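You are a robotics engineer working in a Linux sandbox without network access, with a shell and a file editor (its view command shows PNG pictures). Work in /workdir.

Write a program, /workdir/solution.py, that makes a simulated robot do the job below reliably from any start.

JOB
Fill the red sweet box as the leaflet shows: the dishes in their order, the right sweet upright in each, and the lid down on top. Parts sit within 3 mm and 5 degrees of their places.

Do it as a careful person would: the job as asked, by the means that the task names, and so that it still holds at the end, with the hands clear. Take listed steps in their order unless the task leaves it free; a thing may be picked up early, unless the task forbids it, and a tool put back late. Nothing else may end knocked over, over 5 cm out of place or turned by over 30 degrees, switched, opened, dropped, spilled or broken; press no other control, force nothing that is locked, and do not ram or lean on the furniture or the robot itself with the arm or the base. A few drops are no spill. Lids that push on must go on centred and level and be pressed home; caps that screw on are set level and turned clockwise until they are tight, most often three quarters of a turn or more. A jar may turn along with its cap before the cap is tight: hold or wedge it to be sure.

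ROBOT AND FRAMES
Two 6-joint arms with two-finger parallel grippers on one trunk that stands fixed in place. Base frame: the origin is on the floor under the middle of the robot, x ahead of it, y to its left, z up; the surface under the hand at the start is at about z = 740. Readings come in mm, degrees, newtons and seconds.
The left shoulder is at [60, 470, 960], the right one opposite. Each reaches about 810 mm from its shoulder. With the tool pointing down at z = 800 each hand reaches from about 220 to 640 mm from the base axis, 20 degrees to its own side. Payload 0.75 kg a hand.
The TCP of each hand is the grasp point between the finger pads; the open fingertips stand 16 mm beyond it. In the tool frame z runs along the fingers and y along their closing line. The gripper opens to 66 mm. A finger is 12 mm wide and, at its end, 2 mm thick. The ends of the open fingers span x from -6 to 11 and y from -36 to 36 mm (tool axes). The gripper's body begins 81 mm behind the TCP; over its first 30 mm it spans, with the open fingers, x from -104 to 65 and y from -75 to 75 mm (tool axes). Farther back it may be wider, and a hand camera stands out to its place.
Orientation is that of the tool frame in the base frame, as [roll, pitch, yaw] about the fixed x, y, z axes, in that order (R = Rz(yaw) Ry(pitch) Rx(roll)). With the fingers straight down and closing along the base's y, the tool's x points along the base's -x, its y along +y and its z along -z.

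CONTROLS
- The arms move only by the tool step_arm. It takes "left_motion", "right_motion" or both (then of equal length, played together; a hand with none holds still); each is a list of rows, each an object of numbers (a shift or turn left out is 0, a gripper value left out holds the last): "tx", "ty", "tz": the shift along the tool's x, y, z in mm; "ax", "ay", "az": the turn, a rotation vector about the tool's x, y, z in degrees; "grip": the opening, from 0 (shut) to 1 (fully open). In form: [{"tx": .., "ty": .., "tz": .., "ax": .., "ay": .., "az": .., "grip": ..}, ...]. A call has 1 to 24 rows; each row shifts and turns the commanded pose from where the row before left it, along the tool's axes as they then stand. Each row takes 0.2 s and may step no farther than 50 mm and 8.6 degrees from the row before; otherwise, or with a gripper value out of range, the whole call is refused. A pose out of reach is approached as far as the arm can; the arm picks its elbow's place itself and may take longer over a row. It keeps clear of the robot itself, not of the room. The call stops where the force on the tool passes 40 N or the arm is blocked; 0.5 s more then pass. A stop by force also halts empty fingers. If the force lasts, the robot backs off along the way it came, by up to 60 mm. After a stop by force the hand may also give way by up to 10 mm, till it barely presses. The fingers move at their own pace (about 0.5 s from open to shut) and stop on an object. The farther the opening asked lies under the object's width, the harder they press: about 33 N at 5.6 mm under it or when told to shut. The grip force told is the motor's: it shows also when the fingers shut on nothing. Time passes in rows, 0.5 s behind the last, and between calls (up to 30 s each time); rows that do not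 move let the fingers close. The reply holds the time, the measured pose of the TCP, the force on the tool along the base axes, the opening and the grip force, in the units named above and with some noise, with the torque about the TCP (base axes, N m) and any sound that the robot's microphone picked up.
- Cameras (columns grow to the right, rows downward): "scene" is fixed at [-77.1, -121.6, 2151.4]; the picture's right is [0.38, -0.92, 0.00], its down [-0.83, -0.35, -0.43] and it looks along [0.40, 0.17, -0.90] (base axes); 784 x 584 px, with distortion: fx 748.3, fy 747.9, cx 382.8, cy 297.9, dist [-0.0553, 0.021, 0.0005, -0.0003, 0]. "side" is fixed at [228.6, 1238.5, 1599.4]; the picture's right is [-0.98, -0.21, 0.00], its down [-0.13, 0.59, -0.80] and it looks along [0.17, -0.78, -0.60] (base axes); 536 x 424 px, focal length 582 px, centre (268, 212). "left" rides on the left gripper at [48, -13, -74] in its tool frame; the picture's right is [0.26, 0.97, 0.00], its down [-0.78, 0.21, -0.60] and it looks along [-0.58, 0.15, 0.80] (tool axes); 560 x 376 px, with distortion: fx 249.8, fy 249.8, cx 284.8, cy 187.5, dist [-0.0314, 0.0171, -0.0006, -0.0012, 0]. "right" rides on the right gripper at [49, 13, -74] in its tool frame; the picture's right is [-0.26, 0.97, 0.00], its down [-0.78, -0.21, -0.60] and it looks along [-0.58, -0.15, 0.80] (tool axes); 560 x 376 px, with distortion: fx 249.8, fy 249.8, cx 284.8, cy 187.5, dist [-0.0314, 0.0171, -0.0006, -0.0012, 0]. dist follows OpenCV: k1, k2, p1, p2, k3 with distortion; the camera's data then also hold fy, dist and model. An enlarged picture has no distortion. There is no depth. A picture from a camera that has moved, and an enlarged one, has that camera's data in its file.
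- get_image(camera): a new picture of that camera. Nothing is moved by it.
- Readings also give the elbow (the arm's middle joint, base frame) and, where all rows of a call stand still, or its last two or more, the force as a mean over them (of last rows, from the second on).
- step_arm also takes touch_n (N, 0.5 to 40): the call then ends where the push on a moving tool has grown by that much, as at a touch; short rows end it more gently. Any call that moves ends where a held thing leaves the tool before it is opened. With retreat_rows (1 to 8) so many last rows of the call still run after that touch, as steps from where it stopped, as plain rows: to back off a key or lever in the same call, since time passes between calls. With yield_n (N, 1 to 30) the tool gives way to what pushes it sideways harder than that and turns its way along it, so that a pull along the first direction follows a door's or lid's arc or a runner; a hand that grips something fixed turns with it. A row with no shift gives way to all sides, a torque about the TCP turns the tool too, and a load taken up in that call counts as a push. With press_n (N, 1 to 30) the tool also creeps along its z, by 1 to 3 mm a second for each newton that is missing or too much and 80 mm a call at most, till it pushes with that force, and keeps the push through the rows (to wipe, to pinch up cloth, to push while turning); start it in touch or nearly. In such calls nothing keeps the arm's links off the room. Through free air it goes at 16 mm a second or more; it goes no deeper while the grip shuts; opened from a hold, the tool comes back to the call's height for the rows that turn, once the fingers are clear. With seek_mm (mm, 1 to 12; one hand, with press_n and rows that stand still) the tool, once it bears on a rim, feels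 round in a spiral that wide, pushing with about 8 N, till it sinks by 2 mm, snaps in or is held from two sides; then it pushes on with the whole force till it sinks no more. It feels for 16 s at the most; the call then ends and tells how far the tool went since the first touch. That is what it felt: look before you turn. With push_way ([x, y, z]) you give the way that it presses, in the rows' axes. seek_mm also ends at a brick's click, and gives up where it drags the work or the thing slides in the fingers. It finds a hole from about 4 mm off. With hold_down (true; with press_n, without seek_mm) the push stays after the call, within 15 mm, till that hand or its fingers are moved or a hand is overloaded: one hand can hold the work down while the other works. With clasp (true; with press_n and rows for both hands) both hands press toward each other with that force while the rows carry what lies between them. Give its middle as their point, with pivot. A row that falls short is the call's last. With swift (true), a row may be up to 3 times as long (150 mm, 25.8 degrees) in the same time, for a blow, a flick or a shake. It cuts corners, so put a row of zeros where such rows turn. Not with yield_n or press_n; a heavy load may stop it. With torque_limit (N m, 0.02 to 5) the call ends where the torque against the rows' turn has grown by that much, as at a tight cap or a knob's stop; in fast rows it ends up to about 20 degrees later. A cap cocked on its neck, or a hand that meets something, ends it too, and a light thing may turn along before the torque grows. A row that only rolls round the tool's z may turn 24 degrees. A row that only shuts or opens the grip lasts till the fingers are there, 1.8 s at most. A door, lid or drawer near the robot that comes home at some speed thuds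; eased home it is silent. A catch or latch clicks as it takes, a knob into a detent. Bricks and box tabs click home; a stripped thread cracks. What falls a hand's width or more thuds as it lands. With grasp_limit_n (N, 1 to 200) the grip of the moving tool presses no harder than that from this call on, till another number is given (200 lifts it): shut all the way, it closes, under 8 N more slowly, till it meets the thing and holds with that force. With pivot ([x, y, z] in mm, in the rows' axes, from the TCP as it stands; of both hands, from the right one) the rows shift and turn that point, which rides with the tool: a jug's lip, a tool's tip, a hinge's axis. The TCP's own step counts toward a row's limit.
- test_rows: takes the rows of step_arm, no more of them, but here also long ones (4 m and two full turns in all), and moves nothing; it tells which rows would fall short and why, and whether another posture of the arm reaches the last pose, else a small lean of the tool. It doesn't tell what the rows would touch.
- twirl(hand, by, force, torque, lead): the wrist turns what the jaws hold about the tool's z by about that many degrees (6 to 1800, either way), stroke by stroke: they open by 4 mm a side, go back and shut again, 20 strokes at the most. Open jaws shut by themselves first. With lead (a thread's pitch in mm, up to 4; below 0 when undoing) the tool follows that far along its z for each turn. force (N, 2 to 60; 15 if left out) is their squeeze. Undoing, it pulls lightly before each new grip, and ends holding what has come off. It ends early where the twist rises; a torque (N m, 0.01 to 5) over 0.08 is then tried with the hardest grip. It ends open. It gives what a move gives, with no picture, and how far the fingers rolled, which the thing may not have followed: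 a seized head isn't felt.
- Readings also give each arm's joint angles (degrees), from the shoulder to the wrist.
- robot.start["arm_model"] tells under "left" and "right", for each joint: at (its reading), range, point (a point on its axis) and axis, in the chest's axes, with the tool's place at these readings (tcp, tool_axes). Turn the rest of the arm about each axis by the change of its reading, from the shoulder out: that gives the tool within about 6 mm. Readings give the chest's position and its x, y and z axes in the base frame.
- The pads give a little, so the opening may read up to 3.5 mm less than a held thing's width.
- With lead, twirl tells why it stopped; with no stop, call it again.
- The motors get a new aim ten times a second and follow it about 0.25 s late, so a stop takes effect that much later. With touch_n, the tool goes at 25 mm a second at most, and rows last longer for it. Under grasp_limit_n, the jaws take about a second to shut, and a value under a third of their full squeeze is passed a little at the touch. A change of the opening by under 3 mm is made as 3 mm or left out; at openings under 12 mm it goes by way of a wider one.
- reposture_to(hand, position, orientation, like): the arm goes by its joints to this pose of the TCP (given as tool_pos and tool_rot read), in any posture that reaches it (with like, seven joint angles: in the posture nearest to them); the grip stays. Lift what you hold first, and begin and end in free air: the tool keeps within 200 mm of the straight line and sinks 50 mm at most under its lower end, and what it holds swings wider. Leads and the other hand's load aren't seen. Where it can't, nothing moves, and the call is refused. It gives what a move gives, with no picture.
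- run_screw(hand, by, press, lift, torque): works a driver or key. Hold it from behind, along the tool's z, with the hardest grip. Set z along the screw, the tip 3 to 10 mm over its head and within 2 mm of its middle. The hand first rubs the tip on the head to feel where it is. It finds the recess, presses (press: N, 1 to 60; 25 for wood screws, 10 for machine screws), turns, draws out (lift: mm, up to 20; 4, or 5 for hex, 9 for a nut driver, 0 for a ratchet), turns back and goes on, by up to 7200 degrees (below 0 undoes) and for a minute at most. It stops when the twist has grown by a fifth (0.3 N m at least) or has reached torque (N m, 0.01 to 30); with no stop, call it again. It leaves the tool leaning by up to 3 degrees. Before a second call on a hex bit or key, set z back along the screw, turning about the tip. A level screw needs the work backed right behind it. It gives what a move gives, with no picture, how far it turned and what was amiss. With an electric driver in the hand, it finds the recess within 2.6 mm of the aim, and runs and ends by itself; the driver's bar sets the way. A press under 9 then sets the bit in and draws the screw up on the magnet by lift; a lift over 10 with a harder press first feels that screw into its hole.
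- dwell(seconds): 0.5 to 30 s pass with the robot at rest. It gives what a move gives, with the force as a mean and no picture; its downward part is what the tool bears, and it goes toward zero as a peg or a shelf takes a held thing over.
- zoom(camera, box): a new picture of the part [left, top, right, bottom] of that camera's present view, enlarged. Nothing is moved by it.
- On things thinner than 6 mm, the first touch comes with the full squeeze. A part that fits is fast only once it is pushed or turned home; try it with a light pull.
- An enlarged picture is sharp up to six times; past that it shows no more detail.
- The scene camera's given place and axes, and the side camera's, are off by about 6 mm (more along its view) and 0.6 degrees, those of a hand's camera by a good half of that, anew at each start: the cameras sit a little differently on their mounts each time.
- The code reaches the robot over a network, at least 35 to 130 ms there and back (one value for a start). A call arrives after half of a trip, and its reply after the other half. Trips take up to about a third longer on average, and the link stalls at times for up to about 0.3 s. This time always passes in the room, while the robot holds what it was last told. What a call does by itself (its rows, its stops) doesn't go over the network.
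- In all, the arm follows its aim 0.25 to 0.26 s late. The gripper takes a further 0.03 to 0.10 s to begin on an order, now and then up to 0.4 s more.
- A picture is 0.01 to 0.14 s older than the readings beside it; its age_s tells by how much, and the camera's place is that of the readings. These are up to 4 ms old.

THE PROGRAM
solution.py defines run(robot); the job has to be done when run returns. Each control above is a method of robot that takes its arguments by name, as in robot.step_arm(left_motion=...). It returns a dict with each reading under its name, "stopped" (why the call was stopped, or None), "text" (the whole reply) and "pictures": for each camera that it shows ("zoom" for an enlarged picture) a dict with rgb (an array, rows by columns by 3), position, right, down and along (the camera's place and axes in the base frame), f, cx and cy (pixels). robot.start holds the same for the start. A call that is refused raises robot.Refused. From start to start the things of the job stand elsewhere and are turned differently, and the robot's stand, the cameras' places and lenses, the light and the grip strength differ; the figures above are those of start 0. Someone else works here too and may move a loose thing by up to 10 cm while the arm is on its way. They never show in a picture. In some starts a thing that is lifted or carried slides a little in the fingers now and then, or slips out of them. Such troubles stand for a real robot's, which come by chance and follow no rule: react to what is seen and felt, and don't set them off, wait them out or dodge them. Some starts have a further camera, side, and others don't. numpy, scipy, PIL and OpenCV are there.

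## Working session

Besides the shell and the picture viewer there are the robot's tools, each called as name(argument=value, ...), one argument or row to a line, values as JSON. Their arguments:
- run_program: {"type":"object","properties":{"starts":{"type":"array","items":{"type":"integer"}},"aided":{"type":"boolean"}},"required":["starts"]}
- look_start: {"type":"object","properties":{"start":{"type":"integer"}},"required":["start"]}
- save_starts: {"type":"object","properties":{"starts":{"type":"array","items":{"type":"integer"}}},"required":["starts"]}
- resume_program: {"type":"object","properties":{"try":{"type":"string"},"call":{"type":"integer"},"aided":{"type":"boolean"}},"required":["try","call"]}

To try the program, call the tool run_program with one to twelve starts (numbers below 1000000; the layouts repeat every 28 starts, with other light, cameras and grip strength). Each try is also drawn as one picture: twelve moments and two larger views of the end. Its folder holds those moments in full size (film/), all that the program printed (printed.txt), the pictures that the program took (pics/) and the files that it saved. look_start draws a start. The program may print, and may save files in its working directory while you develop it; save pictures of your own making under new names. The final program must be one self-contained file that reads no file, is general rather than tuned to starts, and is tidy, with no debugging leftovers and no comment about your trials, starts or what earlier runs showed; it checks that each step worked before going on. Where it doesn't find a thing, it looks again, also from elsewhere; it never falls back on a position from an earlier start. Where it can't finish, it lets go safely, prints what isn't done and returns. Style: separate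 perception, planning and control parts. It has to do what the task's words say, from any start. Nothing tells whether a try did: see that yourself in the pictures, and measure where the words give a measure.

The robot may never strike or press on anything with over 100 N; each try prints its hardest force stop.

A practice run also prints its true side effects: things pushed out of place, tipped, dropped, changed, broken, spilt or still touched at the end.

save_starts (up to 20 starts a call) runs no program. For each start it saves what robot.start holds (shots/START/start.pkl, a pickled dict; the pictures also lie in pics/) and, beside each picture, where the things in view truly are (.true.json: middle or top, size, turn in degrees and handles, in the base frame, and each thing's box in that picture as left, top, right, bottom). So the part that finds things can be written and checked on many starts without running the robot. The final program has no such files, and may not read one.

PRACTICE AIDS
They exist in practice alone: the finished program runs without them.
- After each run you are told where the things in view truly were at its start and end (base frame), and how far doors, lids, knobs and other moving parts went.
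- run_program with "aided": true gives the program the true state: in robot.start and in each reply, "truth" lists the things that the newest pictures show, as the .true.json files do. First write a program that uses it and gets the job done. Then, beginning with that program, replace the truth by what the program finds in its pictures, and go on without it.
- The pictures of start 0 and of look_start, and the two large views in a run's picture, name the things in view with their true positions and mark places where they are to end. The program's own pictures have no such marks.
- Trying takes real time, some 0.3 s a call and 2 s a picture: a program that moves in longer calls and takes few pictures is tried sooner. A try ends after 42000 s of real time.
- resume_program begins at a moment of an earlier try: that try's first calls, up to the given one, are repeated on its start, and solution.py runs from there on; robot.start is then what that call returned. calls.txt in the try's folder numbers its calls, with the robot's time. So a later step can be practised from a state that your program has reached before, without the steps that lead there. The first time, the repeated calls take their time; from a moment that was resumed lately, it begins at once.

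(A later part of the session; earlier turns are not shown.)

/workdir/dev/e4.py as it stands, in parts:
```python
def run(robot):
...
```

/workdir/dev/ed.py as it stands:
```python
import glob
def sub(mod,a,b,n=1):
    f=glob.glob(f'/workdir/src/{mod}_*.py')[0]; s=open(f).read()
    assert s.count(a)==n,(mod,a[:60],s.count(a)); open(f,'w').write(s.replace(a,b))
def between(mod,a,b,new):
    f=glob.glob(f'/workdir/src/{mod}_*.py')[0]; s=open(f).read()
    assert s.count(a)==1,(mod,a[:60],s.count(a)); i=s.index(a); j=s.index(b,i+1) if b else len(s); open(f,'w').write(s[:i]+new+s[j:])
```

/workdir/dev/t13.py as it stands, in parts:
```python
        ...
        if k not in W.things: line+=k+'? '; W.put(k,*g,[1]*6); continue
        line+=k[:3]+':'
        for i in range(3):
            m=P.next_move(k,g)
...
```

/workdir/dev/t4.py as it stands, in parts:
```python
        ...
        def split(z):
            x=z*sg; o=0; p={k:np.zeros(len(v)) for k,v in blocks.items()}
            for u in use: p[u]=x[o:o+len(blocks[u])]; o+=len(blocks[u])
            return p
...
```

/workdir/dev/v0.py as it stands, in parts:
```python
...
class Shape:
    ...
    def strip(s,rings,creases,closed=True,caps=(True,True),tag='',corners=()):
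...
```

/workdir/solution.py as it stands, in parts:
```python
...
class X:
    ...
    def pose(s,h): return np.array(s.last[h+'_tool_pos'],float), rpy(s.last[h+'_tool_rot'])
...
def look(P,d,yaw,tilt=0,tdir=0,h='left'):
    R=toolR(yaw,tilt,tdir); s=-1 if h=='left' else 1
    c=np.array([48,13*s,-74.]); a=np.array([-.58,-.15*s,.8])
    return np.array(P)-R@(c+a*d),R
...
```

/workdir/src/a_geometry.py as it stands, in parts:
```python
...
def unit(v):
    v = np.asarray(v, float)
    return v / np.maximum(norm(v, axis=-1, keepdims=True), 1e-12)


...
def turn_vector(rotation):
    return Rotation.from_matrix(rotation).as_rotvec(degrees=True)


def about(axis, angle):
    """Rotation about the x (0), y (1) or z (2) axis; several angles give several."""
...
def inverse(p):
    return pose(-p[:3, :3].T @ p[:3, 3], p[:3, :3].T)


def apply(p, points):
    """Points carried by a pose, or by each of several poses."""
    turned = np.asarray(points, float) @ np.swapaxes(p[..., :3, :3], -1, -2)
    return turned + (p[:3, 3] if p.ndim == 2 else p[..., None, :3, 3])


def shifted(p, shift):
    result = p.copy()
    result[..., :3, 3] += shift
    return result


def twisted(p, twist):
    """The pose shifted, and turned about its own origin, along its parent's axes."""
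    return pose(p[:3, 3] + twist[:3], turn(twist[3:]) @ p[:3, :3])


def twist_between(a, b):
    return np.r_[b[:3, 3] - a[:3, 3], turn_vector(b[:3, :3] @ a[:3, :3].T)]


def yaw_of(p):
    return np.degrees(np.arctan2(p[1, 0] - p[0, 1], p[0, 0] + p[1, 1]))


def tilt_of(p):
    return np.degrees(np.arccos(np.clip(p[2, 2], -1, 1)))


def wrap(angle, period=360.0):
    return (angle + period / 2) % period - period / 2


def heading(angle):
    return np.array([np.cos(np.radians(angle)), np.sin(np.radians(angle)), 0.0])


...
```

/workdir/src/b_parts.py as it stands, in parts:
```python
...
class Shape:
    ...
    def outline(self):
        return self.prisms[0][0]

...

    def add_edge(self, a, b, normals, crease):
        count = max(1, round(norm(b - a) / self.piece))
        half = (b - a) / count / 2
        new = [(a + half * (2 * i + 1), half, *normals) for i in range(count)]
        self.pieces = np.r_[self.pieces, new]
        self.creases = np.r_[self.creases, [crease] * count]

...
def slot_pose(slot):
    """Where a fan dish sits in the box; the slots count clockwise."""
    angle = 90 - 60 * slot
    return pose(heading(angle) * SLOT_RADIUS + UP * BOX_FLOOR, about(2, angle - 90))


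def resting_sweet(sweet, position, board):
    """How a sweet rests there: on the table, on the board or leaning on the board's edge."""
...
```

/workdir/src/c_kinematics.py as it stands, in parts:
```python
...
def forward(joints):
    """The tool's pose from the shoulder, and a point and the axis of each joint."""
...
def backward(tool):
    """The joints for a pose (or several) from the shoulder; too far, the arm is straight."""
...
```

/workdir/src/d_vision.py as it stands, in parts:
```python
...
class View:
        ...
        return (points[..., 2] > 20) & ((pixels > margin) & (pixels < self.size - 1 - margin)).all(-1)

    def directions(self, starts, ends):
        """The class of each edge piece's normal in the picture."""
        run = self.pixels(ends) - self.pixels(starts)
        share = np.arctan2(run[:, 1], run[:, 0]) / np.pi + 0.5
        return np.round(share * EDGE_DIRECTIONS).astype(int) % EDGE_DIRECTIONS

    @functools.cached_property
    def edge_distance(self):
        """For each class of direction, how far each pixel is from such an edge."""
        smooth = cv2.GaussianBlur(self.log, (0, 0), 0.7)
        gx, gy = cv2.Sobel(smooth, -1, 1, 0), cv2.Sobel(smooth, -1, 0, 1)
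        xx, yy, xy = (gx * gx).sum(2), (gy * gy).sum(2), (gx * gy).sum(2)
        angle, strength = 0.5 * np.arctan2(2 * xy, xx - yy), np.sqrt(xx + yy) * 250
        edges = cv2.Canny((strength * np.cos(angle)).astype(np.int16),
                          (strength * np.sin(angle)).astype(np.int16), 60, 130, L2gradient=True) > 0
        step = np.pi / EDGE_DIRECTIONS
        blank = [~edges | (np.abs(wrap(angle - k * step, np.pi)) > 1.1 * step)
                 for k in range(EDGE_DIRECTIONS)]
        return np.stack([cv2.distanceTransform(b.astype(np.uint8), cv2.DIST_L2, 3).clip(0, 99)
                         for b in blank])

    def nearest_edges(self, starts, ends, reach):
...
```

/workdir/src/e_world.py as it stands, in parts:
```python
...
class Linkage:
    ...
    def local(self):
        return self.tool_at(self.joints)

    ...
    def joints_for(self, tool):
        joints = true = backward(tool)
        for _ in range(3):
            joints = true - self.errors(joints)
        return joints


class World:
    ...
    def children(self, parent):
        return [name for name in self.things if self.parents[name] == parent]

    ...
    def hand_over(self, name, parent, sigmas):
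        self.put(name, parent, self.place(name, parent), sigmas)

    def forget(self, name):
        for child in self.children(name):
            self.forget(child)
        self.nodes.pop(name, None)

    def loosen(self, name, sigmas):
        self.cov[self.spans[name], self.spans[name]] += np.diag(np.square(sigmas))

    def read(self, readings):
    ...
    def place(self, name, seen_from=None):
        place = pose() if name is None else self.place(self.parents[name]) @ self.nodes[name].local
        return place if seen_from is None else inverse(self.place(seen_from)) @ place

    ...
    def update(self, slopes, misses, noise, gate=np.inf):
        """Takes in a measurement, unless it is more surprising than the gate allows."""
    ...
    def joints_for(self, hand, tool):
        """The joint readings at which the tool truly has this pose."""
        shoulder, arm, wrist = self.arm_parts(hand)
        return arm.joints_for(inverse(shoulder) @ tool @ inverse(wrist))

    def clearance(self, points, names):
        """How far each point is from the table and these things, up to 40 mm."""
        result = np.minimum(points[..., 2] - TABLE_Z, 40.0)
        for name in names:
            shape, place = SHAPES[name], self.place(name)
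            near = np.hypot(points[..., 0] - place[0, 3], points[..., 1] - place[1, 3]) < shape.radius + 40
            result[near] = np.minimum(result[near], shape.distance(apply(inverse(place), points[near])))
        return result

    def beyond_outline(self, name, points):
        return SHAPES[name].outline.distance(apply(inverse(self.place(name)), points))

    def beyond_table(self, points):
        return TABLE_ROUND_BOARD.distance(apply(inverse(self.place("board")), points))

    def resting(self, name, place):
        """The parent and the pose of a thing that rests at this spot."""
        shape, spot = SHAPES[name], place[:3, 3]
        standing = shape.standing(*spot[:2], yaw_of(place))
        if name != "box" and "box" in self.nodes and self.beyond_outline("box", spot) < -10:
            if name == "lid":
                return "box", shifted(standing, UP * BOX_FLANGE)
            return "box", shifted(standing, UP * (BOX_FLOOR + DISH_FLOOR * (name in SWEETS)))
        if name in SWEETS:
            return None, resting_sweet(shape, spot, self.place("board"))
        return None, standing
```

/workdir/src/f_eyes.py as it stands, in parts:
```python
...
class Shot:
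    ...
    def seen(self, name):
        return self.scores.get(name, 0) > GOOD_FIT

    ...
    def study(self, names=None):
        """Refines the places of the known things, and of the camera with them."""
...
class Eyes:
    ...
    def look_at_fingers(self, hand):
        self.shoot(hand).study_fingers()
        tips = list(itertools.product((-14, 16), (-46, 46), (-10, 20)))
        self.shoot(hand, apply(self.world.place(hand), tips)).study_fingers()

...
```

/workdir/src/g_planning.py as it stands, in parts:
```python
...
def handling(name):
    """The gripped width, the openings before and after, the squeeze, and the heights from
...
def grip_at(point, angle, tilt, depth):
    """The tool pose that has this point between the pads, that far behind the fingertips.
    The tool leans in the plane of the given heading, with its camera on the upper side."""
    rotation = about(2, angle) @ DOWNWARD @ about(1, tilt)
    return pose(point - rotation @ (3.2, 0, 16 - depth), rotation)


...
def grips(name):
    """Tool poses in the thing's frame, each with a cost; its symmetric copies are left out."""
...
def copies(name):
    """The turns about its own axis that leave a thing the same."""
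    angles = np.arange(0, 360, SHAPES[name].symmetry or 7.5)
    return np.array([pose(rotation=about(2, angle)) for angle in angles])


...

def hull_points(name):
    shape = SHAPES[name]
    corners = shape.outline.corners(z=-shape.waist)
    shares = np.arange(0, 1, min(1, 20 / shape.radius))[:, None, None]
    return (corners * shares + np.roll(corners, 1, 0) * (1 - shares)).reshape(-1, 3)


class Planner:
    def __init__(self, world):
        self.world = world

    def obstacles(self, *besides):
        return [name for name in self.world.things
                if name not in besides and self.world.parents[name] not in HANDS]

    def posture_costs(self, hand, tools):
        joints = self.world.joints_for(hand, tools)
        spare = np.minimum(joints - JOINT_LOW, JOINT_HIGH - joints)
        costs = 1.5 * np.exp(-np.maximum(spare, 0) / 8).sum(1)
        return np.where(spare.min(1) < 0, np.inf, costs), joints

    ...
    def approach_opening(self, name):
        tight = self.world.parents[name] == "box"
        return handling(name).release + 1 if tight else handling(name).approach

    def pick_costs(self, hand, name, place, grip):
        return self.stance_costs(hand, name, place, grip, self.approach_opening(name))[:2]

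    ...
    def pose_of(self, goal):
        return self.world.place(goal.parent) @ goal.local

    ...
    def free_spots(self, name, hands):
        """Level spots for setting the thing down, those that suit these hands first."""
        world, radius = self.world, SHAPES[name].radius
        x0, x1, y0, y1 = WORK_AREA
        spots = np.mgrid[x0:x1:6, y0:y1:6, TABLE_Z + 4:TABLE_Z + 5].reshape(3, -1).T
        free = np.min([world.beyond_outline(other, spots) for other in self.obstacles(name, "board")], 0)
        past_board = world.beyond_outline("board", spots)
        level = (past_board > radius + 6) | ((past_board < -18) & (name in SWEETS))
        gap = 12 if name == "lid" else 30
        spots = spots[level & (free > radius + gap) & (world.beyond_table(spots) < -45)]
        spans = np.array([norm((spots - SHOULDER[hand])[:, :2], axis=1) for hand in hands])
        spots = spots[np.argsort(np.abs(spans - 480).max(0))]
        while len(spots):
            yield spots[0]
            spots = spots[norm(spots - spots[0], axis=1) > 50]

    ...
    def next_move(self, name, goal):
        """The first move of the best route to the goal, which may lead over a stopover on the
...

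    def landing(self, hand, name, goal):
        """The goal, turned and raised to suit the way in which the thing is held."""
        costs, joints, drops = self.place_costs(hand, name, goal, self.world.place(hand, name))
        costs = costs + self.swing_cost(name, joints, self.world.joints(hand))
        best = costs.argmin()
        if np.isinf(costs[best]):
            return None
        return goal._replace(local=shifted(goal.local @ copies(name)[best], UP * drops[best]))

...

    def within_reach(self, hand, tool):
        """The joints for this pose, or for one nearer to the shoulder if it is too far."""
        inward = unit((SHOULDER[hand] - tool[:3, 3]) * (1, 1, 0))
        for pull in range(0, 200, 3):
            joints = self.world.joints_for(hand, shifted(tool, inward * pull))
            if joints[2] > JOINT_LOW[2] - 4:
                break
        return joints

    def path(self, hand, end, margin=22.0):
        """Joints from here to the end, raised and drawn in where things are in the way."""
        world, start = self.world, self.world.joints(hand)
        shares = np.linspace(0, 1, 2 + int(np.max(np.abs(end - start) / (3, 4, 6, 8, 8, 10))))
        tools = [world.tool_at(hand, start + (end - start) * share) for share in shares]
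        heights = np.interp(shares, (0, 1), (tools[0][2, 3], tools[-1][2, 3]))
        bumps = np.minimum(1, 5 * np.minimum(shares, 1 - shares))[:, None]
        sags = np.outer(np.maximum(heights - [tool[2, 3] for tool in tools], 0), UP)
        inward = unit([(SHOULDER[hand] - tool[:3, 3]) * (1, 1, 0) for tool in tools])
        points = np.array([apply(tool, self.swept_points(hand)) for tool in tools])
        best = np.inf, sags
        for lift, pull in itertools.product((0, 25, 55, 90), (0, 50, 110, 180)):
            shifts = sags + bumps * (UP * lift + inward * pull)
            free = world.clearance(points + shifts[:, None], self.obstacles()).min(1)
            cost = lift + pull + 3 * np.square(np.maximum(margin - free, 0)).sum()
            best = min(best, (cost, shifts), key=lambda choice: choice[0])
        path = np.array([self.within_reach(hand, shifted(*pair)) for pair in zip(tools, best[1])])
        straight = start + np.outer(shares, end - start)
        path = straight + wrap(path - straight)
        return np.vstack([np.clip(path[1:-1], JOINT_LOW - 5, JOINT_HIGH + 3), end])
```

```bash
cd /workdir; cat > src/h_control.py <<'E'


# ======================================================================================
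# Control: moving the soft arms to where the fingers truly have to be
# ======================================================================================

FULL_OPENING = 66.0
ROW_KEYS = ("tx", "ty", "tz", "ax", "ay", "az")


class Setback(Exception):
    """A step did not work out; the job goes on from what is seen next."""


class JointLag:
    """How far each joint stays behind its command: a sag, and friction against its motion."""

    def __init__(self):
        self.values = np.array([(0, -0.7, 0.25, 0, 0, 0), (0.36, 0.8, 0.55, 0.25, 0.25, 0.25)]).T
        self.cov = np.tile(np.diag((0.4, 0.15)) ** 2, (6, 1, 1))

    def lead(self, ways):
        return self.values[:, 0] + ways * self.values[:, 1]

    def learn(self, lag, ways, moved):
        """Takes in the lag at the end of a move, of joints that ran or should have run."""
        self.cov += np.diag((1.0, 0.3)) * (0.02 ** 2 + 0.002 * np.abs(moved))[:, None, None]
        telling = (moved * ways > 0.05) | ((lag - self.lead(ways)) * ways > 0)
        for i in np.flatnonzero(telling):
            row = np.array([1, ways[i]])
            gain = self.cov[i] @ row / (row @ self.cov[i] @ row + 0.02 ** 2)
            self.values[i] += gain * (lag[i] - row @ self.values[i])
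            self.cov[i] -= np.outer(gain, row @ self.cov[i])
        self.values = np.clip(self.values, (-3, 0.05), (3, 1.6))


class Arm:
    def __init__(self, robot, world, hand):
        self.robot, self.world, self.hand = robot, world, hand
        self.aim = world.joints(hand)
        self.lag = JointLag()

    @property
    def tool(self):
        return self.world.place(self.hand)

    @property
    def opening(self):
        return self.world.openings[self.hand]

    def rows_to(self, aim):
        step = inverse(forward(self.aim)[0]) @ forward(aim)[0]
        shift, rotation = step[:3, 3], turn_vector(step[:3, :3])
        if norm(shift) > 49 or norm(rotation) > 8.5:
            return self.rows_to((self.aim + aim) / 2) + self.rows_to(aim)
        self.aim = aim
        return [dict(zip(ROW_KEYS, np.r_[shift, rotation].tolist()))]

    def play(self, rows, **options):
        for first in range(0, len(rows), 24):
            reply = self.robot.step_arm(**{self.hand + "_motion": rows[first:first + 24]}, **options)
            self.world.read(reply)
            if reply["stopped"]:
                self.aim = self.world.joints(self.hand)
                self.lag.cov += np.diag((0.3, 0.0))
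                raise Setback(f"the {self.hand} arm {reply['stopped']}")

    def grip(self, opening, **options):
        self.play([{"grip": opening / FULL_OPENING}], **options)

    def follow(self, path, pace, opening=None, learn=True):
        """Runs along joint readings at this many mm a row, easing in and out."""
        path = np.vstack([self.world.joints(self.hand), path])
        tools = [forward(joints)[0] for joints in path]
        twists = np.array([twist_between(a, b) for a, b in itertools.pairwise(tools)])
        effort = np.maximum(norm(twists[:, :3], axis=1), 5 * norm(twists[:, 3:], axis=1)) / pace
        effort = np.r_[0, np.cumsum(effort)]
        count = np.arange(int(effort[-1] + 1.3 + min(effort[-1], 1.7)))
        speeds = np.minimum(1, np.minimum(0.4 + 0.4 * count, 0.12 * 2.5 ** count[::-1].clip(0, 3)))
        marks = np.r_[0, np.cumsum(speeds)] / speeds.sum() * effort[-1]
        wanted = np.array([np.interp(marks, effort, joint) for joint in path.T]).T
        ways = np.sign(np.diff(wanted, axis=0)) * (np.ptp(path, axis=0) > 0.015)
        rows = [row for aim in wanted[1:] + self.lag.lead(ways) for row in self.rows_to(aim)]
        if opening is not None and abs(opening - self.opening) > 1.5:
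            rows[0]["grip"] = opening / FULL_OPENING
        self.play(rows)
        if learn:
            joints = self.world.joints(self.hand)
            self.lag.learn(self.aim - joints, ways[-1], joints - path[0])

    def line(self, tool, pace=12.0, opening=None, learn=True):
        """Goes straight to a pose of the tool."""
        start, twist = self.tool, twist_between(self.tool, tool)
        shares = np.linspace(0, 1, 2 + int(norm(twist[:3]) / 25))[1:]
        path = [self.world.joints_within_reach(self.hand, twisted(start, twist * share))
                for share in shares]
        if np.abs(path[-1] - self.world.joints(self.hand)).max() > 90:
            raise Setback(f"the {self.hand} wrist is at the end of its range")
        self.follow(path, pace, opening, learn)

    def miss(self, tool):
        twist = twist_between(self.tool, tool)
        return max(norm(twist[:3] * (1, 1, 0.5)), norm(twist[3:]))

    def settle(self, tool, tolerance, opening=None):
        """Goes to a pose, and again till the readings agree."""
        for _ in range(5):
            if self.miss(tool) < tolerance and opening is None:
                return
            self.line(tool, opening=opening)
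            opening = None
E
cd dev; python - <<'E'
from ed import *
between('g','    def within_reach(','    def path(','')
sub('g','self.within_reach(','world.joints_within_reach(')
sub('e','''    def clearance(''','''    def joints_within_reach(self, hand, tool):
        """The joints for this pose, or for one nearer to the shoulder if it is too far."""
        inward = unit((SHOULDER[hand] - tool[:3, 3]) * (1, 1, 0))
        for pull in range(0, 300, 2):
            joints = self.joints_for(hand, shifted(tool, inward * pull))
            if joints[2] > JOINT_LOW[2] - 6:
                break
        return joints

    def clearance(''')
sub('e','''            return None, resting_sweet(shape, spot, self.place("board"))
''','''            return None, resting_sweet(shape, spot, self.place("board"))
        if name == "lid" and "board" in self.nodes:
            if self.beyond_outline("board", apply(standing, shape.rim)).min() < -1:
                return None, shifted(standing, UP * BOARD_TOP * 0.6)
''')
between('g','def hull_points','class Planner','')
sub('g','hull_points(name)','SHAPES[name].rim')
sub('b','''    def add_edge(''','''    @functools.cached_property
    def rim(self):
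        """Points round its base."""
        corners = self.outline.corners(z=-self.waist)
        shares = np.arange(0, 1, min(1, 20 / self.radius))[:, None, None]
        return (corners * shares + np.roll(corners, 1, 0) * (1 - shares)).reshape(-1, 3)

    def add_edge(''')
sub('g','''| ((past_board < -18) & (name in SWEETS))
''','''| ((past_board < -18) & (name in SWEETS)) | (name == "lid")
''')
sub('g','''    def landing(''','''    def box_shift(self, hand, span):
        """The clear slide that brings the box nearest to this distance from a shoulder, and
        by how much nearer."""
        world, box = self.world, self.world.place("box")
        lengths = np.arange(0, 200, 5.0)
        shifts = np.array([np.outer(lengths, heading(angle)) for angle in range(0, 360, 5)])
        rims = apply(box, SHAPES["box"].rim) + shifts[:, :, None]
        free = np.min([world.beyond_outline(name, rims).min(-1) for name in world.children(None)
                       if name != "box"] + [-world.beyond_table(rims).max(-1)], axis=0)
        clear = np.logical_and.accumulate(free > np.minimum(9, free[:, :1] - 0.5), axis=1)
        excess = np.maximum(norm((box[:3, 3] + shifts - SHOULDER[hand])[..., :2], axis=-1) - span, 0)
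        best = np.unravel_index(np.where(clear, excess + 0.2 * lengths, np.inf).argmin(), clear.shape)
        return shifts[best], excess[0, 0] - excess[best]

    def box_handle(self, shift):
        """The wall by which to slide the box: its own, or that of a dish that sits in it."""
        world, best = self.world, (None, Move(np.inf, None, None, None))
        handles = ["box"] + [name for name in world.children("box") if name in FANS]
        for name, hand in itertools.product(handles, HANDS):
            for grip, cost in grips(name):
                tools = world.place(name) @ copies(name) @ grip
                lever = (tools[:, :3, 3] - world.place("box")[:3, 3])[:, :2]
                total = cost + (name != "box") + 6 * (1 - unit(lever) @ unit(shift[:2]))
                total += self.posture_costs(hand, shifted(tools, shift))[0]
                if total.min() < best[1].cost:
                    total += self.pick_costs(hand, name, world.place(name), grip)[0]
                if total.min() < best[1].cost:
                    best = name, Move(total.min(), hand, copies(name)[total.argmin()] @ grip, None)
        return best

    def landing(''')
E
python - <<'E'
s=open('t13.py').read()
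s=s.replace("        line+=k[:3]+':'\n","""        sh,gain=P.box_shift('left',510); D=norm((W.place('box')[:3,3]-SHOULDER['left'])[:2])
        if k!='lid' and D>540 and (gain>60 or D-gain<530 or (gain>15 and P.next_move(k,g).cost>8)):
            n,m=P.box_handle(sh); line+=f'[{n}{m.cost:.0f} {norm(sh):.0f}>{D-gain:.0f}] '
            if n: W.nodes['box'].local=shifted(W.place('box'),sh)
        line+=k[:3]+':'
""")
open('t13.py','w').write(s)
E
(OMP_NUM_THREADS=1 timeout 550 python t13.py 0 1 2 3 4 5 6 7 8 9 > o1.txt 2>&1 &  OMP_NUM_THREADS=1 timeout 550 python t13.py 10 11 12 13 14 15 16 17 18 19 > o2.txt 2>&1; wait); cat o1.txt o2.txt
```

```text
0 D=[594, 780] whi:L12 [box1 85>510] gre:L0 yel:L12 pin:L12 pur:L12(5)L0 ora:L0 blu:L0 moo:XXX tar:R0(5)L0 tea:L0 ses:L20 foi:L0 pea:L20(5)d5 alm:R20(6)L0 lid:R15(4)L0  14
1 D=[659, 671] whi:L24 gre:L24(4) yel:L-12(5) [box1 65>602] pin:L-22(4) pur:L34(10)L34 ora:L0 [box1 140>510] blu:L0 moo:L0 tar:R10(5)L10 tea:R10(6)L-10 ses:R0(6)L10 foi:L20 pea:L10 alm:R0(5)L10 lid:R0(4)L0  23
2 D=[610, 712] [box1 95>540] whi:L0 gre:L12 yel:L12 pin:L-12 pur:L-22(14)L12 ora:L0 [box1 60>510] blu:L0 moo:R0(6)L0 tar:L20 tea:R0(6)L-10 ses:L0 foi:L0 pea:L20(6)d5 alm:R0(5)L0 lid:R0(4)L15  15
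3 D=[629, 775] [box1 75>560] whi:L0 gre:L34 yel:L0 pin:L-12 pur:L0(6)L12 ora:L0 [box1 70>511] blu:L0 moo:L28(5)d5 tar:R20(7)L20 tea:L0 ses:R10(6)L10 foi:L10 pea:L10 alm:R10(6)L10 lid:R15(5)L15  12
4 D=[640, 682] [box1 90>551] whi:L0 gre:L0 yel:L12 pin:L24 [box0 25>533] pur:XXX ora:L0 blu:L0 moo:R10(5)L0 tar:R10(5)L10 tea:R35(8)L10 ses:R20 foi:L0 pea:L10 alm:R20 lid:R28  18
5 D=[509, 816] whi:L0 gre:L0 yel:L0 pin:L12 pur:L0 ora:L0 blu:L12 moo:L20(5) tar:R10(6)L20 tea:L0 ses:L35(5) foi:L0 pea:L0 alm:L10 lid:R15(5)L15  9
6 D=[664, 682] whi:L-22(5) [box1 80>591] gre:L34 yel:L-12 pin:L-22(4) pur:L34 ora:L0 [box1 170>511] blu:L12 moo:R20(7)L0 tar:R20(7)L0 tea:L20 ses:L20 foi:L10 pea:L10 alm:R0(5)L10 lid:R0(4)L0  9
7 D=[607, 790] whi:L12 gre:L0 yel:L-12 pin:L34(5) pur:L12(8)L34 ora:L12 [box1 105>511] blu:L0 moo:R20(6)L0 tar:R20(6)L10 tea:R20(6)L0 ses:R10(6)L10 foi:L0 pea:L0 alm:R10(6)L10 lid:R15(5)L15  22
8 D=[661, 765] [box1 80>590] whi:L0 gre:L0 yel:L0 pin:L24 pur:L24(5) ora:L24 [box1 150>511] blu:L12 moo:R28(9)L10 tar:L28 tea:L0 ses:R10(6)L20 foi:L0 pea:L0 alm:R20(6)L0 lid:R28(6)L0  12
9 D=[631, 734] [box1 75>565] whi:L0 gre:L0 yel:L0 pin:L-12 pur:L0(6)L24 ora:L0 [box1 110>510] blu:L12 moo:R20(7)L0 tar:R0(6)L20 tea:L0 ses:R10(6)L10 foi:L0 pea:R20(7)L0 alm:R10(6)L10 lid:R15(5)L0  17
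10 D=[582, 729] whi:L12 gre:L0 yel:L24 pin:L12(8)L34 pur:L24 ora:L0 [box1 90>510] blu:L0 moo:R10(6)L0 tar:R10(6)L10 tea:L0 ses:L28 foi:L0 pea:L-10 alm:R10(5)L0 lid:R38(7)L15  15
11 D=[659, 647] [box1 75>594] whi:L12 gre:L34(12)L24 yel:L-12 pin:L-22(4) pur:L24(13)L34(5) ora:L0 blu:L0 moo:R10(7)L-10 tar:R0(6)L-10 [box1 170>536] tea:R10(6)L10 ses:L0 foi:L20 pea:L0 alm:L28 lid:R0(4)L0  18
12 D=[614, 683] [box1 95>527] whi:L0 gre:L0 yel:L12 pin:L12 pur:L12 ora:L0 blu:L0 moo:R20(6)L0 tar:R20(6)L0 tea:L10 ses:R28(5)d5 foi:L0 pea:L20(5)d5 alm:R28 lid:R46(5)  10
13 D=[596, 714] [box1 85>511] whi:L0 gre:L0 yel:L0 pin:L12 pur:L-12 ora:L0 blu:L12 moo:R0(5)L0 tar:R0(5)L10 tea:L20 ses:L20 foi:L0 pea:R0(6)L0 alm:R28 lid:R46(4)  8
14 D=[559, 740] [box1 40>525] whi:L0 gre:L0 yel:L12 pin:L12 pur:L12 ora:L0 blu:L12 moo:L28(5)d5 taro? tea:L0 ses:R0(5)L10 foi:L0 pea:L10 alm:R0(5)L0 lid:R15(6)L28  9
15 D=[636, 640] whi:L12 gre:L0 yel:L-12 pin:L34(5) [box1 60>581] pur:XXX ora:L0 [box2 150>510] blu:L0 moo:R20(7)L0 tar:R20(6)L0 tea:L0 ses:R0(5)L0 foi:L0 pea:R0(6)L0 alm:R0(5)L0 lid:R0(4)L0  26
16 D=[645, 676] whi:L24 gre:L0 yel:L-12 pin:L34(6) [box1 50>596] pur:L34(9)L24 ora:L0 [box1 140>510] blu:L0 moo:R20(7)L0 tar:R20(6)L10 tea:L-10 ses:L35(5) foi:L0 pea:R0(7)L0 alm:R0(5)L0 lid:R0(4)L15  25
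17 D=[686, 644] whi:R24 gre:L24(7)L-12 [box3 45>652] yel:L-22(5) pin:XXX pur:L34(13)R42(6) ora:L0(8)L34 [box2 195>550] blu:L0 [box1 40>510] moo:R20(7)L0 tar:R0(6)L20 tea:R20(7)L-10 ses:R0(6)L20 foi:L10 pea:L-10(4) alm:R10(6)L20 lid:R0(4)L15  36
18 D=[621, 690] [box1 70>552] whi:L0 gre:L0 yel:L0 pin:L12 pur:L12(4) ora:L0 [box1 45>511] blu:L0 moo:R20(6)L0 tar:L20 tea:L10 ses:R0(5)L20 foi:L0 pea:R0(7)L10 alm:R28 lid:R46(5)  12
19 D=[586, 696] [box0 70>519] whi:L0 gre:L0 yel:L0 pin:L12 pur:L12(6)L12 ora:L0 blu:L12 moo:R0(6)L10 tar:R0(5)L20 tea:L-10 ses:L35(5) foi:L0 pea:L10 alm:R28 lid:R46(4)  15
```

```bash
cd /workdir; cat > src/i_skills.py <<'E'


# ======================================================================================
# Control: picking, placing and sliding, each checked by the hand's camera
# ======================================================================================

PARKED = {hand: backward(pose(heading(angle) * 280 + UP * 40, about(2, angle) @ DOWNWARD))
          for hand, angle in zip(HANDS, (-82, 82))}
LOOKING_HEIGHT = 52.0


def backed_off(tool, distance):
    return tool @ pose((0, 0, -distance))


class Skills:
    def __init__(self, robot):
        self.world = World()
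        self.world.read(robot.start)
        self.eyes = Eyes(robot, self.world)
        self.planner = Planner(self.world)
        self.arms = {hand: Arm(robot, self.world, hand) for hand in HANDS}

    def park(self, hands=HANDS[::-1]):
        for hand in hands:
            if np.abs(self.world.joints(hand) - PARKED[hand]).max() > 6:
                self.arms[hand].follow(self.planner.path(hand, PARKED[hand]), 40)

    def travel(self, hand, tool, opening=None):
        self.park([other for other in HANDS if other != hand])
        joints = np.clip(self.world.joints_within_reach(hand, tool), JOINT_LOW - 6, JOINT_HIGH + 4)
        pace = 28 if self.world.children(hand) else 40
        self.arms[hand].follow(self.planner.path(hand, joints), pace, opening)

    def survey(self):
        self.park()
        self.eyes.survey(list(SHAPES))

    def viewpoint(self, hand, spot, roll, tilt, distance):
        outward = (spot - SHOULDER[hand]) * (1, 1, 0)
        angle = np.degrees(np.arctan2(outward[1], outward[0])) + roll
        return grip_at(spot, angle, tilt, 0) @ pose((0.25 * distance, 0, -distance))

    def calibrate(self, hand):
        """Learns the arm's errors from views of the known things in varied postures."""
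        spots = sorted((self.world.place(name)[:3, 3] for name in self.world.children(None)
                        if name in ("box", "lid") + FANS),
                       key=lambda spot: abs(norm((spot - SHOULDER[hand])[:2]) - 520))
        spots = [spot for spot in spots[:3] if norm((spot - SHOULDER[hand])[:2]) < 700] or spots[:1]
        postures = ((0, 0), (-70, 0), (-130, 30), (70, 0), (130, 30))
        for (roll, tilt), spot in zip(postures, itertools.cycle(spots)):
            self.travel(hand, self.viewpoint(hand, spot, roll, tilt, 150), FULL_OPENING)
            if roll in (0, 70):
                self.eyes.look_at_fingers(hand)
            self.eyes.look(hand)

    def confirm(self, hand, *names):
        """Looks at the things with the hand's camera; gives those that it cannot make out."""
        shot = self.eyes.look(hand)
        for name in names:
            if not shot.seen(name):
                self.world.loosen(name, (5, 5, 3, 4, 4, 6))
                shot.study([name])
        return [name for name in names if not shot.seen(name)]

    def require(self, hand, name):
        if self.confirm(hand, name):
            self.world.forget(name)
            raise Setback(f"{name} is not where it was")

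    def reach_for(self, name, move):
        """Brings the open fingers round the thing."""
        world, arm = self.world, self.arms[move.hand]
        planned = world.place(name) @ move.grip
        top = world.place(name)[2, 3] + max(top for _, top, _ in SHAPES[name].prisms)
        if world.parents[name] == "box":
            top = max(top, TABLE_Z + BOX_FLOOR + FAN_DISH.top)
        above = (top + 9 - apply(planned, (0, 0, 16))[2]) / -planned[2, 2]
        self.travel(move.hand, backed_off(planned, above + 45), FULL_OPENING)
        for distance, opening in ((above, self.planner.approach_opening(name)), (0, None)):
            self.require(move.hand, name)
            tool = world.place(name) @ move.grip
            if norm(twist_between(planned, tool)) > 14:
                raise Setback(f"{name} has moved")
            if not distance:
                arm.settle(backed_off(tool, above), 2.0)
            arm.settle(backed_off(tool, distance), 3.0 if distance else 1.0, opening)

    def pick(self, name, move):
        world, arm, how = self.world, self.arms[move.hand], handling(name)
        self.reach_for(name, move)
        arm.grip(0, grasp_limit_n=how.force)
        if not how.width - 5 < arm.opening < how.width + 3:
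            arm.grip(how.release)
            raise Setback(f"the fingers shut to {arm.opening} mm on {name}")
        world.hand_over(name, move.hand, (2, 2, 2, 3, 3, 3))
        arm.line(shifted(arm.tool, UP * LOOKING_HEIGHT))
        self.check_hold(move.hand, name)

    def check_hold(self, hand, name, *landmarks):
        self.world.loosen(name, (0.7, 0.5, 0.7, 1, 1, 1))
        unseen = self.confirm(hand, name, *landmarks)
        if name in unseen:
            raise Setback(f"{name} is not between the fingers")
        return not unseen

    def place(self, hand, name, goal):
        world, arm = self.world, self.arms[hand]
        landing = self.planner.landing(hand, name, goal)
        if landing is None:
            raise Setback(f"{name} cannot be set down as it is held")

        def tool(height):
            return shifted(self.planner.pose_of(landing), UP * height) @ world.place(hand, name)

        self.travel(hand, tool(LOOKING_HEIGHT))
        if goal.parent is None:
            self.check_hold(hand, name)
        else:
            world.loosen("box", (0.5, 0.5, 0, 0, 0, 0.3))
            if not self.check_hold(hand, name, *["box"] * (name in DISHES)):
                world.forget("box")
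                raise Setback("the box is not where it was")
            arm.settle(tool(LOOKING_HEIGHT - 15), 2.0)
            for _ in range(4):
                arm.settle(tool(12), 0.7)
                self.check_hold(hand, name)
                if arm.miss(tool(12)) < 1.5:
                    break
        arm.settle(tool(9), 0.6 if goal.parent else 3.0)
        arm.line(tool(0), pace=4, learn=False)
        arm.grip(handling(name).release, grasp_limit_n=200)
        self.eyes.settle(name, world.place(name), 2.5)
        arm.line(shifted(arm.tool, UP * 30))
        arm.line(backed_off(arm.tool, 25), opening=FULL_OPENING)
        self.require(hand, name)

    def slide_box(self, handle, move, shift):
        world, arm = self.world, self.arms[move.hand]
        self.reach_for(handle, move)
        arm.grip(0, grasp_limit_n=200)
        start = arm.tool
        arm.line(shifted(start, shift + UP), pace=8, learn=False)
        arm.grip(handling(handle).release)
        slid = shifted(world.place("box"), (arm.tool[:3, 3] - start[:3, 3]) * (1, 1, 0))
        world.put("box", None, slid, (5, 5, 0.15, 0.1, 0.1, 3))
        arm.line(shifted(arm.tool, UP * 35))
        arm.line(backed_off(arm.tool, 25), opening=FULL_OPENING)
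        self.require(move.hand, "box")
E
cat > src/j_job.py <<'E'


# ======================================================================================
# The job
# ======================================================================================

STEPS = DISHES + SWEETS + ("lid",)


class Job(Skills):
    def goal(self, name):
        if name == "lid":
            return Goal("box", pose(UP * BOX_FLANGE))
        if name in SWEETS:
            return Goal("box", shifted(self.goal(DISH_OF[name]).local, UP * (DISH_FLOOR + SHAPES[name].waist)))
        if name == "white":
            return Goal("box", pose(UP * BOX_FLOOR))
        if not hasattr(self, 'first'):
            self.first = round((yaw_of(self.world.place("box")) - 30) / 60)
        return Goal("box", slot_pose(self.first + FANS.index(name)))

    def offset(self, name):
        place = inverse(self.goal(name).local) @ self.world.place(name, "box")
        return np.r_[place[:3, 3], tilt_of(place), wrap(yaw_of(place), SHAPES[name].symmetry or 1e-6)]

    def is_done(self, name):
        if name not in self.world.things:
            return False
        x, y, z, tilt, yaw = self.offset(name)
        return np.hypot(x, y) < 2.2 and abs(z) < 3 and (tilt < 4 or name in SWEETS) and abs(yaw) < 4

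    def step(self, name):
        world = self.world
        shift, gain = self.planner.box_shift("left", 510)
        span = norm((world.place("box")[:3, 3] - SHOULDER["left"])[:2])
        if name != "lid" and span > 540 and (gain > 60 or span - gain < 530):
            handle, move = self.planner.box_handle(shift)
            if handle:
                return self.slide_box(handle, move, shift)
        move = self.planner.next_move(name, self.goal(name))
        if move.hand is None:
            raise Setback("no way")
        self.pick(name, move)
        self.place(move.hand, name, move.goal)

    def do(self):
        self.survey()
        for hand in HANDS[::-1]:
            self.calibrate(hand)
        for name in STEPS:
            for _ in range(4):
                if name not in self.world.things or "box" not in self.world.things:
                    self.survey()
                if self.is_done(name):
                    break
                try:
                    self.step(name)
                except Setback as setback:
                    print(setback)
                    for hand, arm in self.arms.items():
                        if self.world.children(hand):
                            return
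                        if arm.tool[2, 3] < 830:
                            arm.line(shifted(arm.tool, UP * 50))


def run(robot):
    Job(robot).do()
E
cat > dev/debug.py <<'E'


# ---------------------------------------------------------------- development harness
import pickle, time, traceback
np.set_printoptions(precision=1, suppress=True, linewidth=200)
_D = dict(n=0, t=0, calls=[], truth={}, job=None, last=None, ncall=0)
_LOG = open('log.txt', 'w')
def log(*a): print(f"{_D['t']:6.1f} c{_D['ncall']}", *a, file=_LOG, flush=True)
_KEY={'lacquer sweet box':'box','sweet box lid':'lid','small mooncake':'mooncake','green tea cake':'tea','red foil sweet':'foil','long sweet board':'board'}
class _Robot:
    def __init__(s, r): s.r = r; s.start = r.start; s.Refused = r.Refused; _D['last'] = {k: v for k, v in r.start.items() if k not in ('pictures', 'arm_model')}
    def __getattr__(s, name):
        def call(**k):
            r = getattr(s.r, name)(**k); _D['ncall'] += 1
            for t in r.get('truth') or (): _D['truth'][_KEY.get(t['name'], t['name'].split()[0])] = t
            if 'left_tool_pos' in r:
                _D['t'] = r['t']; _D['last'] = {a: b for a, b in r.items() if a not in ('pictures', 'truth')}
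                extra = [l for l in r['text'].split('\n') if not l.startswith(('t:', 'left_', 'right_', 'chest')) and l.strip()]
                if extra: log('   !!', ' | '.join(extra)[:200])
            return r
        return call
def _wrap(cls, name, before=None, after=None):
    f = getattr(cls, name)
    def g(self, *a, **k):
        if before: before(self, *a, **k)
        r = f(self, *a, **k)
        if after: after(self, r, *a, **k)
        return r
    setattr(cls, name, g)
def _shot(self, shot, camera, points=None):
    _D['n'] += 1; shot.n = f"p{_D['n']:03d}"; v = shot.view
    cv2.imwrite(shot.n + '.jpg', v.rgb[:, :, ::-1], [cv2.IMWRITE_JPEG_QUALITY, 96, cv2.IMWRITE_JPEG_SAMPLING_FACTOR, cv2.IMWRITE_JPEG_SAMPLING_FACTOR_444])
    shot.meta = dict(camera=camera, f=v.f, cx=v.centre[0], cy=v.centre[1], position=v.told_pose[:3, 3], right=v.told_pose[:3, 0], down=v.told_pose[:3, 1], along=v.told_pose[:3, 2], read=_D['last'], truth=dict(_D['truth']), before=_dump(self.world))
    pickle.dump(shot.meta, open(shot.n + '.pkl', 'wb'))
def _dump(w): return dict(nodes={k: dict(vars(n)) for k, n in w.nodes.items()}, parents=dict(w.parents), spans=dict(w.spans), cov=w.cov.astype(np.float32), openings=dict(w.openings))
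def _studied(self, r, *a):
    if not hasattr(self, 'n'): return
    self.meta['after'] = {k: self.world.place(k, self.camera) for k in self.world.things + list(HANDS)}; self.meta['scores'] = dict(self.scores)
    pickle.dump(self.meta, open(self.n + '.pkl', 'wb'))
    if self.scores and self.hand: log('   ', self.n, self.camera[0], ' '.join(f'{k}{int(100 * v)}' for k, v in self.scores.items()))
_wrap(Eyes, 'shoot', after=_shot); _wrap(Shot, 'study', after=_studied); _wrap(Shot, 'study_fingers', after=_studied)
def _follow0(self, path, pace, *a, **k): self._q0 = self.world.joints(self.hand); self._lag0 = self.lag.values.copy(); self._aim0 = self.aim
def _follow(self, r, path, pace, *a, **k): _D['calls'].append(dict(hand=self.hand, q0=self._q0, want=np.array(path[-1]), q=self.world.joints(self.hand), aim=self.aim, aim0=self._aim0, lag=self._lag0, pace=pace, t=_D['t']))
_wrap(Arm, 'follow', _follow0, _follow)
_wrap(Arm, 'line', after=lambda s, r, tool, *a, **k: log('      line z', round(tool[2, 3] - 740, 1), 'miss', twist_between(tool, s.tool), 'F', _D['last'][s.hand + '_ft_force']))
_wrap(Arm, 'grip', after=lambda s, r, o, **k: log('   grip', round(o, 1), k, '->', s.opening, _D['last'][s.hand + '_gripper_force']))
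def _tilt(g): return int(round(np.degrees(np.arcsin(g[2, 0]))))
def _pick0(s, name, move): s._grip = move.grip; log('PICK', name, move.hand, 'tilt', _tilt(move.grip), 'cost', round(move.cost, 1), 'to', move.goal.parent or move.goal.local[:2, 3], 'at', s.world.place(name)[:3, 3])
_wrap(Skills, 'pick', _pick0)
_wrap(Skills, 'check_hold', after=lambda s, r, hand, name, *a: log('   held', name, 'vs plan', twist_between(inverse(s._grip), s.world.place(name, hand)), 'open', s.world.openings[hand]))
def _true(name):
    T = _D['truth']
    if name not in T or 'box' not in T: return ''
    b, t = T['box'], T[name]; d = about(2, -b['yaw']) @ (np.array(t['centre']) - b['centre'])
    return f"TRUE r={norm(d[:2]):.1f} a={wrap(np.degrees(np.arctan2(d[1], d[0])) - 30, 60):.1f} foot={t['foot_top_z']} tilt={t['tilt']} yaw={wrap(t['yaw'] - b['yaw'], 60):.0f}"
_wrap(Skills, 'place', after=lambda s, r, hand, name, goal: log('PLACED', name, (s.offset(name), _true(name)) if goal.parent else twist_between(goal.local, s.world.place(name))))
_wrap(Skills, 'slide_box', lambda s, h, m, sh: log('SLIDE', h, m.hand, sh, s.world.place('box')[:3, 3], round(yaw_of(s.world.place('box')), 1)), lambda s, r, *a: log('SLID', s.world.place('box')[:3, 3], round(yaw_of(s.world.place('box')), 1)))
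_wrap(Skills, 'survey', after=lambda s, r, *a, **k: log('SURVEY', f"p{_D['n']:03d}", 'missing', [k for k in SHAPES if k not in s.world.things]))
_wrap(Setback, '__init__', lambda s, m: log('SETBACK', m))
_wrap(Skills, '__init__', lambda s, r: _D.update(job=s))
_run = run
def run(robot):
    t0 = time.time()
    try: _run(_Robot(robot))
    except Exception: log(traceback.format_exc()); print(traceback.format_exc()[-600:])
    log('END real', round(time.time() - t0), 'cpu', round(time.process_time())); pickle.dump(_D['calls'], open('moves.pkl', 'wb'))
E
cat > dev/build.sh <<'E'
#!/bin/bash
cd /workdir; if [ "$1" = final ]; then cat src/*.py > solution.py; else cat src/*.py $1 dev/debug.py > solution.py; fi; python -m py_compile solution.py && wc -l solution.py
E
chmod +x dev/build.sh; echo 'STEPS=("white","green","yellow","taro","foil")' > dev/x.py; dev/build.sh dev/x.py; df -h /workdir | tail -1
```

```text
1761 solution.py
/dev/vda        252G  1.8G   80G   3% /
```

run_program(
  starts=[12],
  aided=true,
)

```text
start 12: the program ran to its end; ended at 397 s after 327 calls; force stops 0; side effects: none; picture: runs/008_start12/film.png
truly, at the start (base frame, mm): lacquer sweet box middle [506.0, 48.0, 748.0], turned -68.0 degrees; white centre dish middle [314.0, 143.0, 753.0], turned -79.0 degrees; pink fan dish middle [427.0, 417.0, 753.0], turned -87.0 degrees; yellow fan dish middle [304.0, 277.0, 753.0], turned 166.0 degrees; green fan dish middle [563.0, 276.0, 753.0], turned -44.0 degrees; blue fan dish middle [353.0, 528.0, 753.0], turned 158.0 degrees; orange fan dish middle [427.0, 291.0, 753.0], turned -80.0 degrees; purple fan dish middle [542.0, 485.0, 753.0], turned 68.0 degrees; small mooncake middle [389.0, -225.0, 755.0],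 turned -78.0 degrees; green tea cake middle [349.0, -34.0, 755.0], turned -78.0 degrees; taro cake middle [391.0, -453.0, 749.0], turned -26.0 degrees; red foil sweet middle [320.0, 16.0, 756.0], turned -74.0 degrees; sesame ball middle [558.0, -463.0, 753.0], turned -21.0 degrees; almond cake middle [412.0, -150.0, 752.0], turned -79.0 degrees; peach bun middle [341.0, -100.0, 760.0], turned 146.0 degrees; sweet box lid middle [582.0, -239.0, 770.0], turned -79.0 degrees
truly, at the end (base frame, mm): lacquer sweet box middle [463.0, 130.0, 748.0], turned -68.0 degrees; white centre dish middle [463.0, 130.0, 758.0], turned -68.0 degrees; pink fan dish middle [427.0, 417.0, 753.0], turned -87.0 degrees; yellow fan dish middle [472.0, 192.0, 758.0], turned -8.0 degrees; green fan dish middle [415.0, 167.0, 758.0], turned 52.0 degrees; blue fan dish middle [353.0, 528.0, 753.0], turned 158.0 degrees; orange fan dish middle [427.0, 291.0, 753.0], turned -80.0 degrees; purple fan dish middle [542.0, 485.0, 753.0], turned 68.0 degrees; small mooncake middle [389.0, -225.0, 755.0], turned -78.0 degrees; green tea cake middle [349.0, -34.0, 755.0], turned -78.0 degrees; taro cake middle [471.0, 193.0, 758.0], turned 21.0 degrees; red foil sweet middle [414.0, 169.0, 759.0], turned -64.0 degrees; sesame ball middle [558.0, -463.0, 753.0], turned -21.0 degrees; almond cake middle [412.0, -150.0, 752.0], turned -79.0 degrees; peach bun middle [341.0, -100.0, 760.0], turned 146.0 degrees; sweet box lid middle [582.0, -239.0, 770.0], turned -79.0 degrees
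```

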